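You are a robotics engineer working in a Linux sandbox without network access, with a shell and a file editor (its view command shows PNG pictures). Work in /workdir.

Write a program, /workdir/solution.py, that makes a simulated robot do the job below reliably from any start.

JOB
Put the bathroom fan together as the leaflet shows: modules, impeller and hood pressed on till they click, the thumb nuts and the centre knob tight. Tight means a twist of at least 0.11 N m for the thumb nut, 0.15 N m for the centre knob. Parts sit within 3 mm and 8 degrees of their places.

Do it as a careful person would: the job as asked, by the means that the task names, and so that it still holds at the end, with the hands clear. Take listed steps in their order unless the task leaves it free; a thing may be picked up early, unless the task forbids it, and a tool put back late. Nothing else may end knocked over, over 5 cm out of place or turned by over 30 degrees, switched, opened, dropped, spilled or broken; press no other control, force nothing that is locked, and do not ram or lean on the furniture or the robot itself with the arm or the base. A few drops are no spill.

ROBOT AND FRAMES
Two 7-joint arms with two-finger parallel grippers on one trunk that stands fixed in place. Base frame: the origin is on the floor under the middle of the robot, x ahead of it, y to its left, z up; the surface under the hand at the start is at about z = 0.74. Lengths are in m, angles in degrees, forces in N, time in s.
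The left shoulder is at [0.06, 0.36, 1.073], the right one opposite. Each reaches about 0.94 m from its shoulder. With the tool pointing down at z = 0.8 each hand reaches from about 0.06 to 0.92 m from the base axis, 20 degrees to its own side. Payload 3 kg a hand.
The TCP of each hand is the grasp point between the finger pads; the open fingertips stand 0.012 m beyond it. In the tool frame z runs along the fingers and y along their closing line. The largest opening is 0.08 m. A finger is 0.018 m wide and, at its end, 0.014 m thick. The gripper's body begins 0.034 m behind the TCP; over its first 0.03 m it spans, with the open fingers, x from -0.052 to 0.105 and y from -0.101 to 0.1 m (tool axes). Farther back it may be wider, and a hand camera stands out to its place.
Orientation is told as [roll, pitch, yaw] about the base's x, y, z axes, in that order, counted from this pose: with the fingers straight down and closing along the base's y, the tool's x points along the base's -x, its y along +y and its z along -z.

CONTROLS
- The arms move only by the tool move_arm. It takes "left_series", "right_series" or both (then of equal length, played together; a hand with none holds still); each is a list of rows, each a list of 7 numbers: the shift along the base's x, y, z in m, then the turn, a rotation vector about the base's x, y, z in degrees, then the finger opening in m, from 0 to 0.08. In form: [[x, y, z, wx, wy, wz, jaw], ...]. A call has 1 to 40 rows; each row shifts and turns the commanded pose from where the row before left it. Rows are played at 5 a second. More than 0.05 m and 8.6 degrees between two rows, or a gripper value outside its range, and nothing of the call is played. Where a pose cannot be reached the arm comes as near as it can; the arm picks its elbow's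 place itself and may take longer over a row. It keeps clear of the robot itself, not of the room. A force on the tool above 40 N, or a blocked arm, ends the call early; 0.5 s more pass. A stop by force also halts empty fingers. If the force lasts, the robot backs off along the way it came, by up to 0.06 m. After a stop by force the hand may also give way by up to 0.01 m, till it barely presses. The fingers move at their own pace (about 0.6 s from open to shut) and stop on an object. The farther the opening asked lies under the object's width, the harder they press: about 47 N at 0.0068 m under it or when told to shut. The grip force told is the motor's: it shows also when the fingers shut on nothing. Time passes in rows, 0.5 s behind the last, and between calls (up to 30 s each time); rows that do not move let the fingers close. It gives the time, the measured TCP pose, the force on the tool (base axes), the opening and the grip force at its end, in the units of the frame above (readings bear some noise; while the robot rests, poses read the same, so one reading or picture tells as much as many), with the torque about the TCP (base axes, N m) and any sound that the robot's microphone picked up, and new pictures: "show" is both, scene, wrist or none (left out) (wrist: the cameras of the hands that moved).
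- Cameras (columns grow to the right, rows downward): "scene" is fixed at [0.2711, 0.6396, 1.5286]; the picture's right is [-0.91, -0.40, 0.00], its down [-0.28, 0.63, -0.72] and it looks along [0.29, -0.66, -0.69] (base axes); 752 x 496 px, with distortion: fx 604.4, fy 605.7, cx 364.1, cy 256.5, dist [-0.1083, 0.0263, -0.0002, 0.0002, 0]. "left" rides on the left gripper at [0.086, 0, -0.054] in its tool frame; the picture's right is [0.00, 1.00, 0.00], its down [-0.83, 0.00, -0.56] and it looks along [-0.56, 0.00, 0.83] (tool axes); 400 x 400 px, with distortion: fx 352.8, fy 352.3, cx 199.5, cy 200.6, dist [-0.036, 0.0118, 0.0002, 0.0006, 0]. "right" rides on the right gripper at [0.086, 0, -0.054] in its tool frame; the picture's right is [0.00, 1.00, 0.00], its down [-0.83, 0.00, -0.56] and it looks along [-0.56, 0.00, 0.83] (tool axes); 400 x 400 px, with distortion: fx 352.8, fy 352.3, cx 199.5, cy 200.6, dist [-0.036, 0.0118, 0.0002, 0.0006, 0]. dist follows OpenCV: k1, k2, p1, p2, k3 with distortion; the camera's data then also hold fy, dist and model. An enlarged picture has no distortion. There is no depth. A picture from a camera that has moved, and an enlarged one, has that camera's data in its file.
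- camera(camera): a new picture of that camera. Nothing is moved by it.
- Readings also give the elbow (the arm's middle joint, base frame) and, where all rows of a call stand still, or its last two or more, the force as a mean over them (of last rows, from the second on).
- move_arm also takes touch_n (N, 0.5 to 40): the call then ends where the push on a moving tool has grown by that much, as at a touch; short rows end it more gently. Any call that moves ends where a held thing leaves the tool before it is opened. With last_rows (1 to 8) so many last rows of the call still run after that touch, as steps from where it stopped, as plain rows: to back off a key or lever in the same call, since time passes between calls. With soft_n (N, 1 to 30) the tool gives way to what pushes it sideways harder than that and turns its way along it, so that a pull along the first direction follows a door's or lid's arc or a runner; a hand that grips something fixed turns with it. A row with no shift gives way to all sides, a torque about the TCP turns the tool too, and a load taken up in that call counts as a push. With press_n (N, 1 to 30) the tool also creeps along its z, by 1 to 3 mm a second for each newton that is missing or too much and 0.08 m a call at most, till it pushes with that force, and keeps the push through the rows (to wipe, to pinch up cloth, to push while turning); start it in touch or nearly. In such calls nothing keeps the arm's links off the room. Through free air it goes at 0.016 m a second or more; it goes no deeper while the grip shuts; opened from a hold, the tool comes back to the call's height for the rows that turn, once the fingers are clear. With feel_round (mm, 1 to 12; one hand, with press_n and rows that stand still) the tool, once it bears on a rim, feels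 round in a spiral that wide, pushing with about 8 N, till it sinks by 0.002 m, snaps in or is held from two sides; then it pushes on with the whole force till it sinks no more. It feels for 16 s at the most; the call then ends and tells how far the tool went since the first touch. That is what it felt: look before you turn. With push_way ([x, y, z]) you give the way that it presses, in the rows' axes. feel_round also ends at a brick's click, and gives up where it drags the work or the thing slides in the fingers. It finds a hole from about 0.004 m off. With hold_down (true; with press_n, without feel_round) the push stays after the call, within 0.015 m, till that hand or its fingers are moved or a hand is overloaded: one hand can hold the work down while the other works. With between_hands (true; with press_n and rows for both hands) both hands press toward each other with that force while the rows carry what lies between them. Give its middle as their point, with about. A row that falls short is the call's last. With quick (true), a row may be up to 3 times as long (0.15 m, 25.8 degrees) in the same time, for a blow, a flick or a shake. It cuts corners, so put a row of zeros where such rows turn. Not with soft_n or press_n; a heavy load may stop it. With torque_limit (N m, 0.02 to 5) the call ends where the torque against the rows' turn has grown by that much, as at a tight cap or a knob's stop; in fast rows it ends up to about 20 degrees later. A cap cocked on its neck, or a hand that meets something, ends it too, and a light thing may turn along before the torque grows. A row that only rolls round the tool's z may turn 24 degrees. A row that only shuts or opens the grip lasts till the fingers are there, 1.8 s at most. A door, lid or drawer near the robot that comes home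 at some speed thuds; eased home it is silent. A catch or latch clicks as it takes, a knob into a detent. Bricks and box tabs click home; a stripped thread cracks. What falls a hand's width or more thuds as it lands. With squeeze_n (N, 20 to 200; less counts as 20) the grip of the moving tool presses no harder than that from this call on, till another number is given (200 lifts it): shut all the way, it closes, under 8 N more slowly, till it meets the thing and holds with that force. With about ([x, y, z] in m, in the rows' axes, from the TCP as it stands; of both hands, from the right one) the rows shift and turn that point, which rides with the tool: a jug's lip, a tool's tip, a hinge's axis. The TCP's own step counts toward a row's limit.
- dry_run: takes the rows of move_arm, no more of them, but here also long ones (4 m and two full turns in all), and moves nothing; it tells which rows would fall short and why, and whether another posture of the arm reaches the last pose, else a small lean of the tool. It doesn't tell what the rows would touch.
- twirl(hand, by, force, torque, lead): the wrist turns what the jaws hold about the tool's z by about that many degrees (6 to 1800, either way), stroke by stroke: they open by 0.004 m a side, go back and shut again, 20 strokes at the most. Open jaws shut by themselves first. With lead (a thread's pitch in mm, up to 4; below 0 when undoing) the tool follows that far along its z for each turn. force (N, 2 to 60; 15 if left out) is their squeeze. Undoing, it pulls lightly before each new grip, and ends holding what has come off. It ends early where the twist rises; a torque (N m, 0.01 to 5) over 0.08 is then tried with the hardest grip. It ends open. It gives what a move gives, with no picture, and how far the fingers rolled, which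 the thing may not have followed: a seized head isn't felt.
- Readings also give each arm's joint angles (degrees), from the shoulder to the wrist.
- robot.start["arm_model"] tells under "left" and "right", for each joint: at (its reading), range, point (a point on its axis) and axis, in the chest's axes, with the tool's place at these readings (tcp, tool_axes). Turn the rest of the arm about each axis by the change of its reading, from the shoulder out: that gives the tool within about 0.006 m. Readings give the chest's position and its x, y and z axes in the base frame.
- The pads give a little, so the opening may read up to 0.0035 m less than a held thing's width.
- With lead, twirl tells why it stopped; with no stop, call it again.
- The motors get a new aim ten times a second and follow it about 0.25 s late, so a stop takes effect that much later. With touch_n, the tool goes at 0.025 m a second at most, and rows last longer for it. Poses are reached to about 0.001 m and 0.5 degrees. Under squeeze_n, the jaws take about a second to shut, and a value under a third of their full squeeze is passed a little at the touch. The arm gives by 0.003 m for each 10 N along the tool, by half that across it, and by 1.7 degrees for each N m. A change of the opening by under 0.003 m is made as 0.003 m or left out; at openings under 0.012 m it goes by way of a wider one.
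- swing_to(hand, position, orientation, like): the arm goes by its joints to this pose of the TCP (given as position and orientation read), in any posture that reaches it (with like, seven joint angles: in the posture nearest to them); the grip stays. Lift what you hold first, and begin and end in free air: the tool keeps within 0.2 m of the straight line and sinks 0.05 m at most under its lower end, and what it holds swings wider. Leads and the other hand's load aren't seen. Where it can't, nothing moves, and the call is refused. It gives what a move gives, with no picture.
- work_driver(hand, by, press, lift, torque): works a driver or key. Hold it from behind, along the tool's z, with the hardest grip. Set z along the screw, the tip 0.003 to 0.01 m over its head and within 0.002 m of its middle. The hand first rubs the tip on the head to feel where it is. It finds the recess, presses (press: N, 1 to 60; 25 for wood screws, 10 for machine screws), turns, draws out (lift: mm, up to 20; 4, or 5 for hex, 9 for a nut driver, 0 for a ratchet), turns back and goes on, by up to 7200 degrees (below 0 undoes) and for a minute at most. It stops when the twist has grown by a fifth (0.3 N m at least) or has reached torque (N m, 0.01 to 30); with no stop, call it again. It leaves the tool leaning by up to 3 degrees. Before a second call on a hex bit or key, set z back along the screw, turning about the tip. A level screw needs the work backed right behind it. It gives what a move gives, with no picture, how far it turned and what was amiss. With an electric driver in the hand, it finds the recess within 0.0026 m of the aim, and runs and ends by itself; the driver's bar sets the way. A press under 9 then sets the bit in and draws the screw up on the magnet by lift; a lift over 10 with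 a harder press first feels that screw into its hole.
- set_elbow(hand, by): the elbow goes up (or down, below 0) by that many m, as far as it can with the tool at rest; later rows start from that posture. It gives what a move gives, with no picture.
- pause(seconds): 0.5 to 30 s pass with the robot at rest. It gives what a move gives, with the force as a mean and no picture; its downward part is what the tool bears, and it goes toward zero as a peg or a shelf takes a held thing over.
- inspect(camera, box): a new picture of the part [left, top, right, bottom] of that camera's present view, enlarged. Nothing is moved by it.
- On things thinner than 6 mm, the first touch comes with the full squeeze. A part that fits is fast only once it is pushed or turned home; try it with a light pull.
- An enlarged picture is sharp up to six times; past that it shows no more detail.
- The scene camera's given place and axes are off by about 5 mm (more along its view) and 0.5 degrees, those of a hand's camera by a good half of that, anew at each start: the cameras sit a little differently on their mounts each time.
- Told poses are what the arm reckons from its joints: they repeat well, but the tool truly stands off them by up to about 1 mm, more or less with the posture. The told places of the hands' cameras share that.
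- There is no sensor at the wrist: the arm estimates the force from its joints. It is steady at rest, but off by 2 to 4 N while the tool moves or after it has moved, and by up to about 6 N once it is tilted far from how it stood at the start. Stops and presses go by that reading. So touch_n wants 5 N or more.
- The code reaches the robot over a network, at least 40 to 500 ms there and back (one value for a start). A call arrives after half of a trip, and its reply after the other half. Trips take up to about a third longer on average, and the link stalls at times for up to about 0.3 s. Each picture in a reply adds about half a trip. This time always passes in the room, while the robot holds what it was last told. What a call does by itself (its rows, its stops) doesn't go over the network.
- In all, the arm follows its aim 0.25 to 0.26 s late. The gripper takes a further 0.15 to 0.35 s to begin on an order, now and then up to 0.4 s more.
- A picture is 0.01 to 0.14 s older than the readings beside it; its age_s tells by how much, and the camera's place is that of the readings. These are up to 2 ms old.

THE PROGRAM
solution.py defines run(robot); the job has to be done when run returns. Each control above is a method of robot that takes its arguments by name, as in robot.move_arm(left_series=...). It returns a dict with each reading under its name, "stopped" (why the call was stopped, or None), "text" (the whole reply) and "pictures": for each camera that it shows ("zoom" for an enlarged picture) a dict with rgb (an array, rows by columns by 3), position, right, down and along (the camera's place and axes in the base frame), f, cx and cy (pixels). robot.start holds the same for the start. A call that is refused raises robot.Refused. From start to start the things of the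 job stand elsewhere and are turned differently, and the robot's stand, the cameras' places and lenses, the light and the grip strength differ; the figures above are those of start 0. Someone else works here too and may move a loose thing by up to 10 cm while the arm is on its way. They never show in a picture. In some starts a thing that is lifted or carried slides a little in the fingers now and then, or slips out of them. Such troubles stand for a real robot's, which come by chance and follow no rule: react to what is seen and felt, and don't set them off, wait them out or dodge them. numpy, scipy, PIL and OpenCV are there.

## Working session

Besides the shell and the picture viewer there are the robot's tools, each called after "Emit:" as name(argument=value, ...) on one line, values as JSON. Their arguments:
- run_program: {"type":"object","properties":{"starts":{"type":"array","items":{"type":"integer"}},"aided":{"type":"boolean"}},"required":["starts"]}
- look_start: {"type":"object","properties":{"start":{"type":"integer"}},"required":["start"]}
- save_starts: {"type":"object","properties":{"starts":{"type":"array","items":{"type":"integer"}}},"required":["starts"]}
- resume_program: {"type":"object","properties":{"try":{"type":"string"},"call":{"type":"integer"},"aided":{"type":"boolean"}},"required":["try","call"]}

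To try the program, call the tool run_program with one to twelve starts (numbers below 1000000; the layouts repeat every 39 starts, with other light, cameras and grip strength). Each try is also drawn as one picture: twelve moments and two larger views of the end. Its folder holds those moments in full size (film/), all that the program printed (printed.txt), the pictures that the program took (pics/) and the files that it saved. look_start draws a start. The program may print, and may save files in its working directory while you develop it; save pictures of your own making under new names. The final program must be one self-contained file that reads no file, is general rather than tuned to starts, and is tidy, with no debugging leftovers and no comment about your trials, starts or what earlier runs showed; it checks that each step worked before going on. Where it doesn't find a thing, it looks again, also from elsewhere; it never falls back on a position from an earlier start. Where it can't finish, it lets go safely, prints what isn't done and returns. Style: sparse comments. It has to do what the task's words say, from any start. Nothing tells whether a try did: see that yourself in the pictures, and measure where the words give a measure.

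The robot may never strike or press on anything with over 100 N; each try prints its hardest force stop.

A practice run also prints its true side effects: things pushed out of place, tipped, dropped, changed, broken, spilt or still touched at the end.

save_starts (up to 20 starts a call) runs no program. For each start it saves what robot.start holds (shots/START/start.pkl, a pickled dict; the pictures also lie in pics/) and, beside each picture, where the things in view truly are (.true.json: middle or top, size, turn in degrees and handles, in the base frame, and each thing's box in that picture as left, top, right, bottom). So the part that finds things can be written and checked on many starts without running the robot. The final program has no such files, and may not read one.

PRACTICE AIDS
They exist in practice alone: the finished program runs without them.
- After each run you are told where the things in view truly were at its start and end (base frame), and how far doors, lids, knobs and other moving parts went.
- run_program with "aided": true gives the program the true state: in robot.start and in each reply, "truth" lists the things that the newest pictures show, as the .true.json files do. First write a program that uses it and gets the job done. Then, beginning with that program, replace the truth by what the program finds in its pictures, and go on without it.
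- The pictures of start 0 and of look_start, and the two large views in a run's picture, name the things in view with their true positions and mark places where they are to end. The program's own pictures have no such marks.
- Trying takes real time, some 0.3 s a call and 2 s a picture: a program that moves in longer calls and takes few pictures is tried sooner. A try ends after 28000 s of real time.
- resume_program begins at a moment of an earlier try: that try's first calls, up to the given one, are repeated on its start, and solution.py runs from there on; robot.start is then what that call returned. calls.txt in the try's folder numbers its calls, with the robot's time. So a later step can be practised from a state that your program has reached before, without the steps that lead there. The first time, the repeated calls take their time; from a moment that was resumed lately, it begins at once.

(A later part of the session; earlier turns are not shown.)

View /workdir/tmp/matsheet.png

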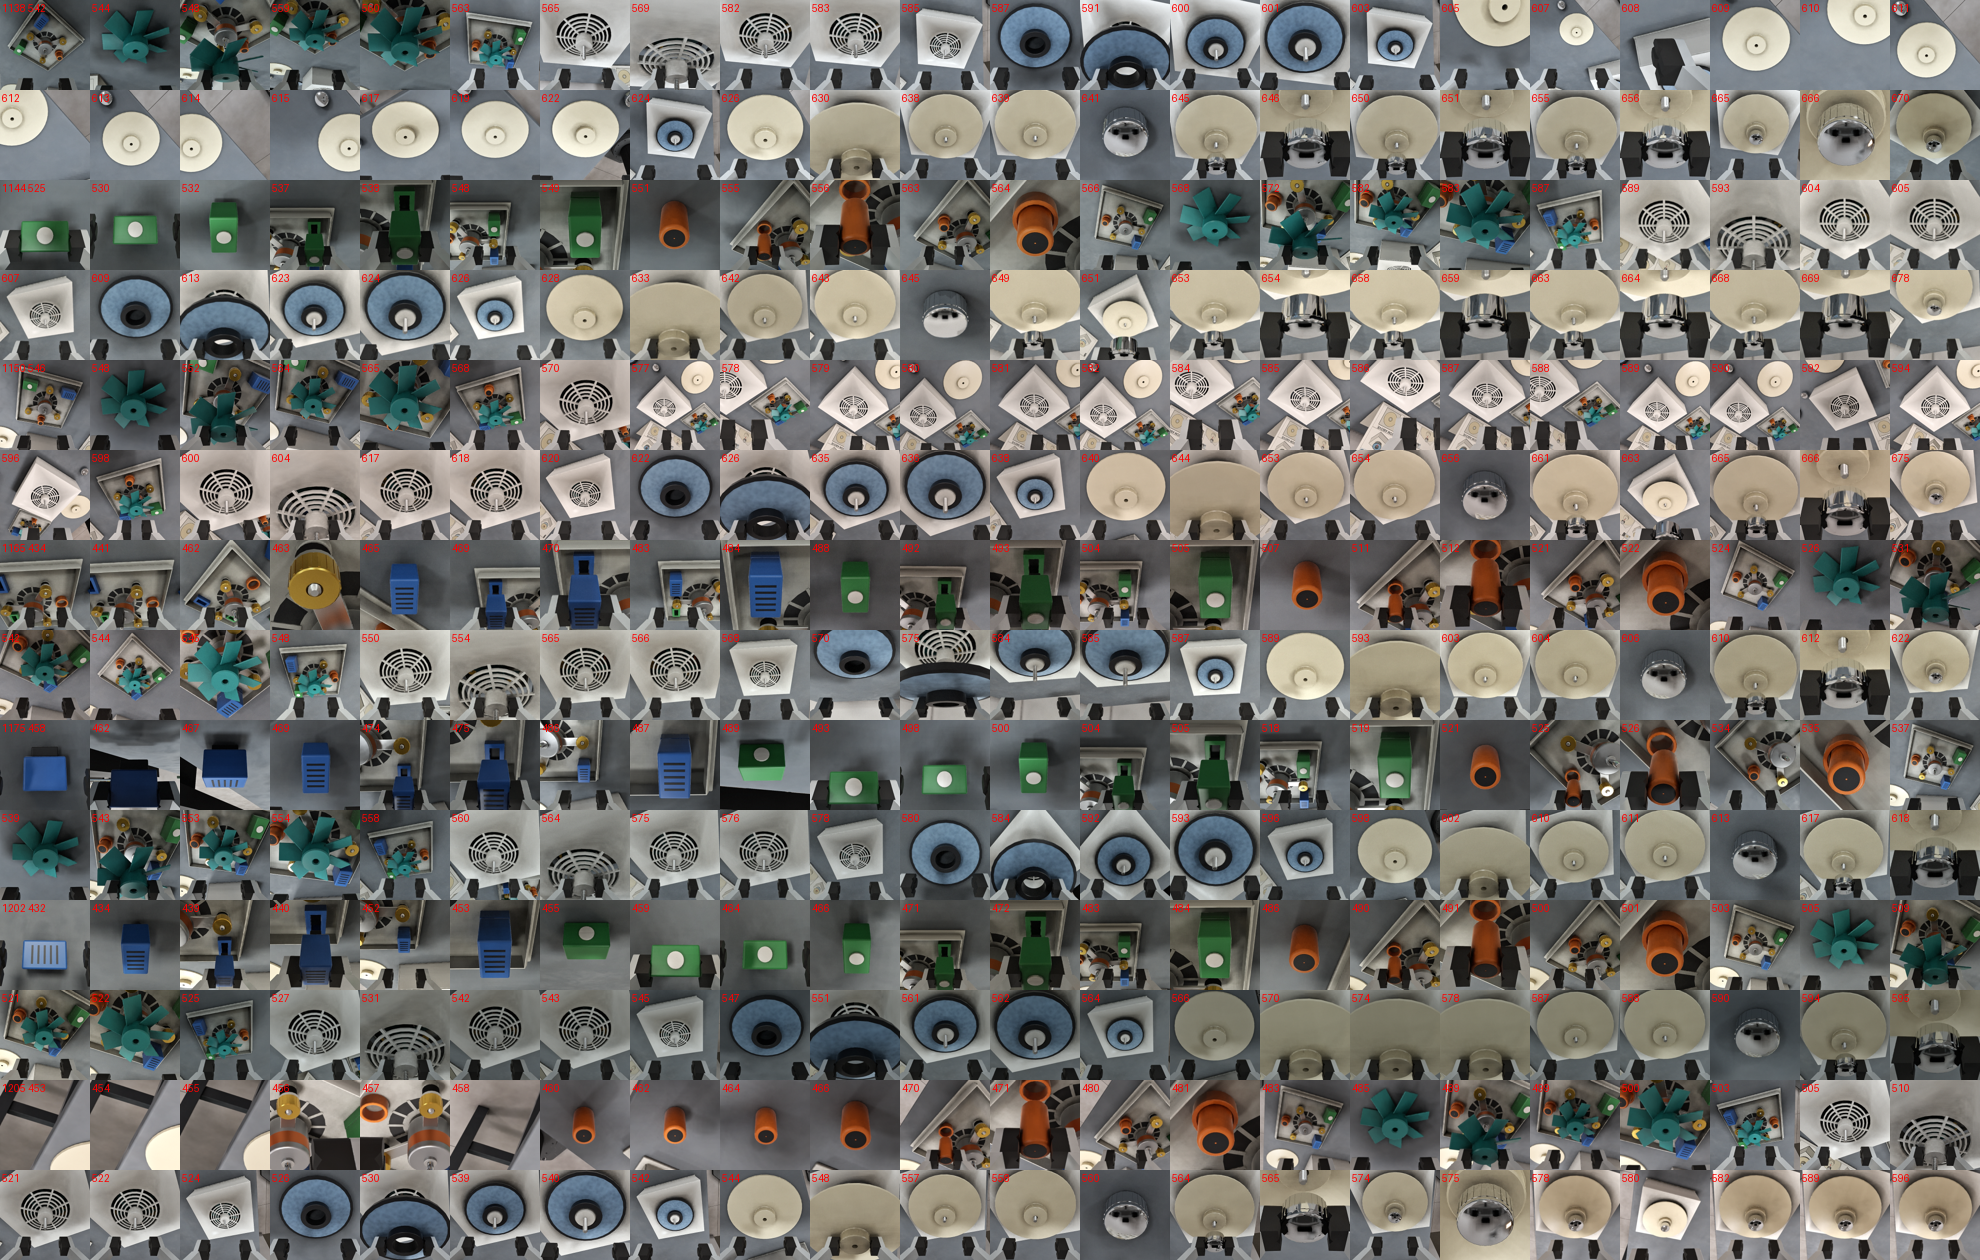

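```bash
cd /workdir; md5sum solution.py runs/06[678]_start*/solution.py | cut -c1-32 | sort | uniq -c; for d in runs/06[678]_start*; do tail -1 $d/printed.txt; done | sort | uniq -c; cat runs/06[678]_start*/printed.txt | sort | uniq -c | sort -rn
```

```text
     37 6ef125277f9dea5f1d075f08b3010154
     36 the fan is together
     36 the fan is together
      3 the left hand was stopped: stopped in row 8 (left hand): the held thing left the tool; the commanded pose is now the measured one
      3 the left hand was stopped: out of reach
      2 the rubber bush does not go on
      2 the right hand was stopped: stopped in row 11 (right hand): the held thing left the tool; the commanded pose is now the measured one
      2 the left hand was stopped: stopped in row 7 (left hand): the held thing left the tool; the commanded pose is now the measured one
      2 the left hand was stopped: stopped in row 19 (left hand): the held thing left the tool; the commanded pose is now the measured one
      2 the left hand was stopped: stopped in row 11 (left hand): the held thing left the tool; the commanded pose is now the measured one
      2 the fingers did not close on the rubber bush
      1 the rubber bush has slipped out
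      1 the right hand was stopped: stopped in row 9 (right hand): the held thing left the tool; the commanded pose is now the measured one
      1 the right hand was stopped: stopped in row 8 (right hand): the held thing left the tool; the commanded pose is now the measured one
      1 the right hand was stopped: stopped in row 7 (right hand): the held thing left the tool; the commanded pose is now the measured one
      1 the right hand was stopped: stopped in row 5 (right hand): the held thing left the tool; the commanded pose is now the measured one
      1 the right hand was stopped: stopped in row 21 (right hand): the held thing left the tool; the commanded pose is now the measured one
      1 the left hand was stopped: stopped in row 9 (left hand): the held thing left the tool; the commanded pose is now the measured one
      1 the left hand was stopped: stopped in row 4 (left hand): the held thing left the tool; the commanded pose is now the measured one
      1 the left hand was stopped: stopped in row 12 (left hand): the held thing left the tool; the commanded pose is now the measured one
      1 the left hand was stopped: stopped in row 10 (left hand): the held thing left the tool; the commanded pose is now the measured one
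      1 the humidity module has slipped out
```

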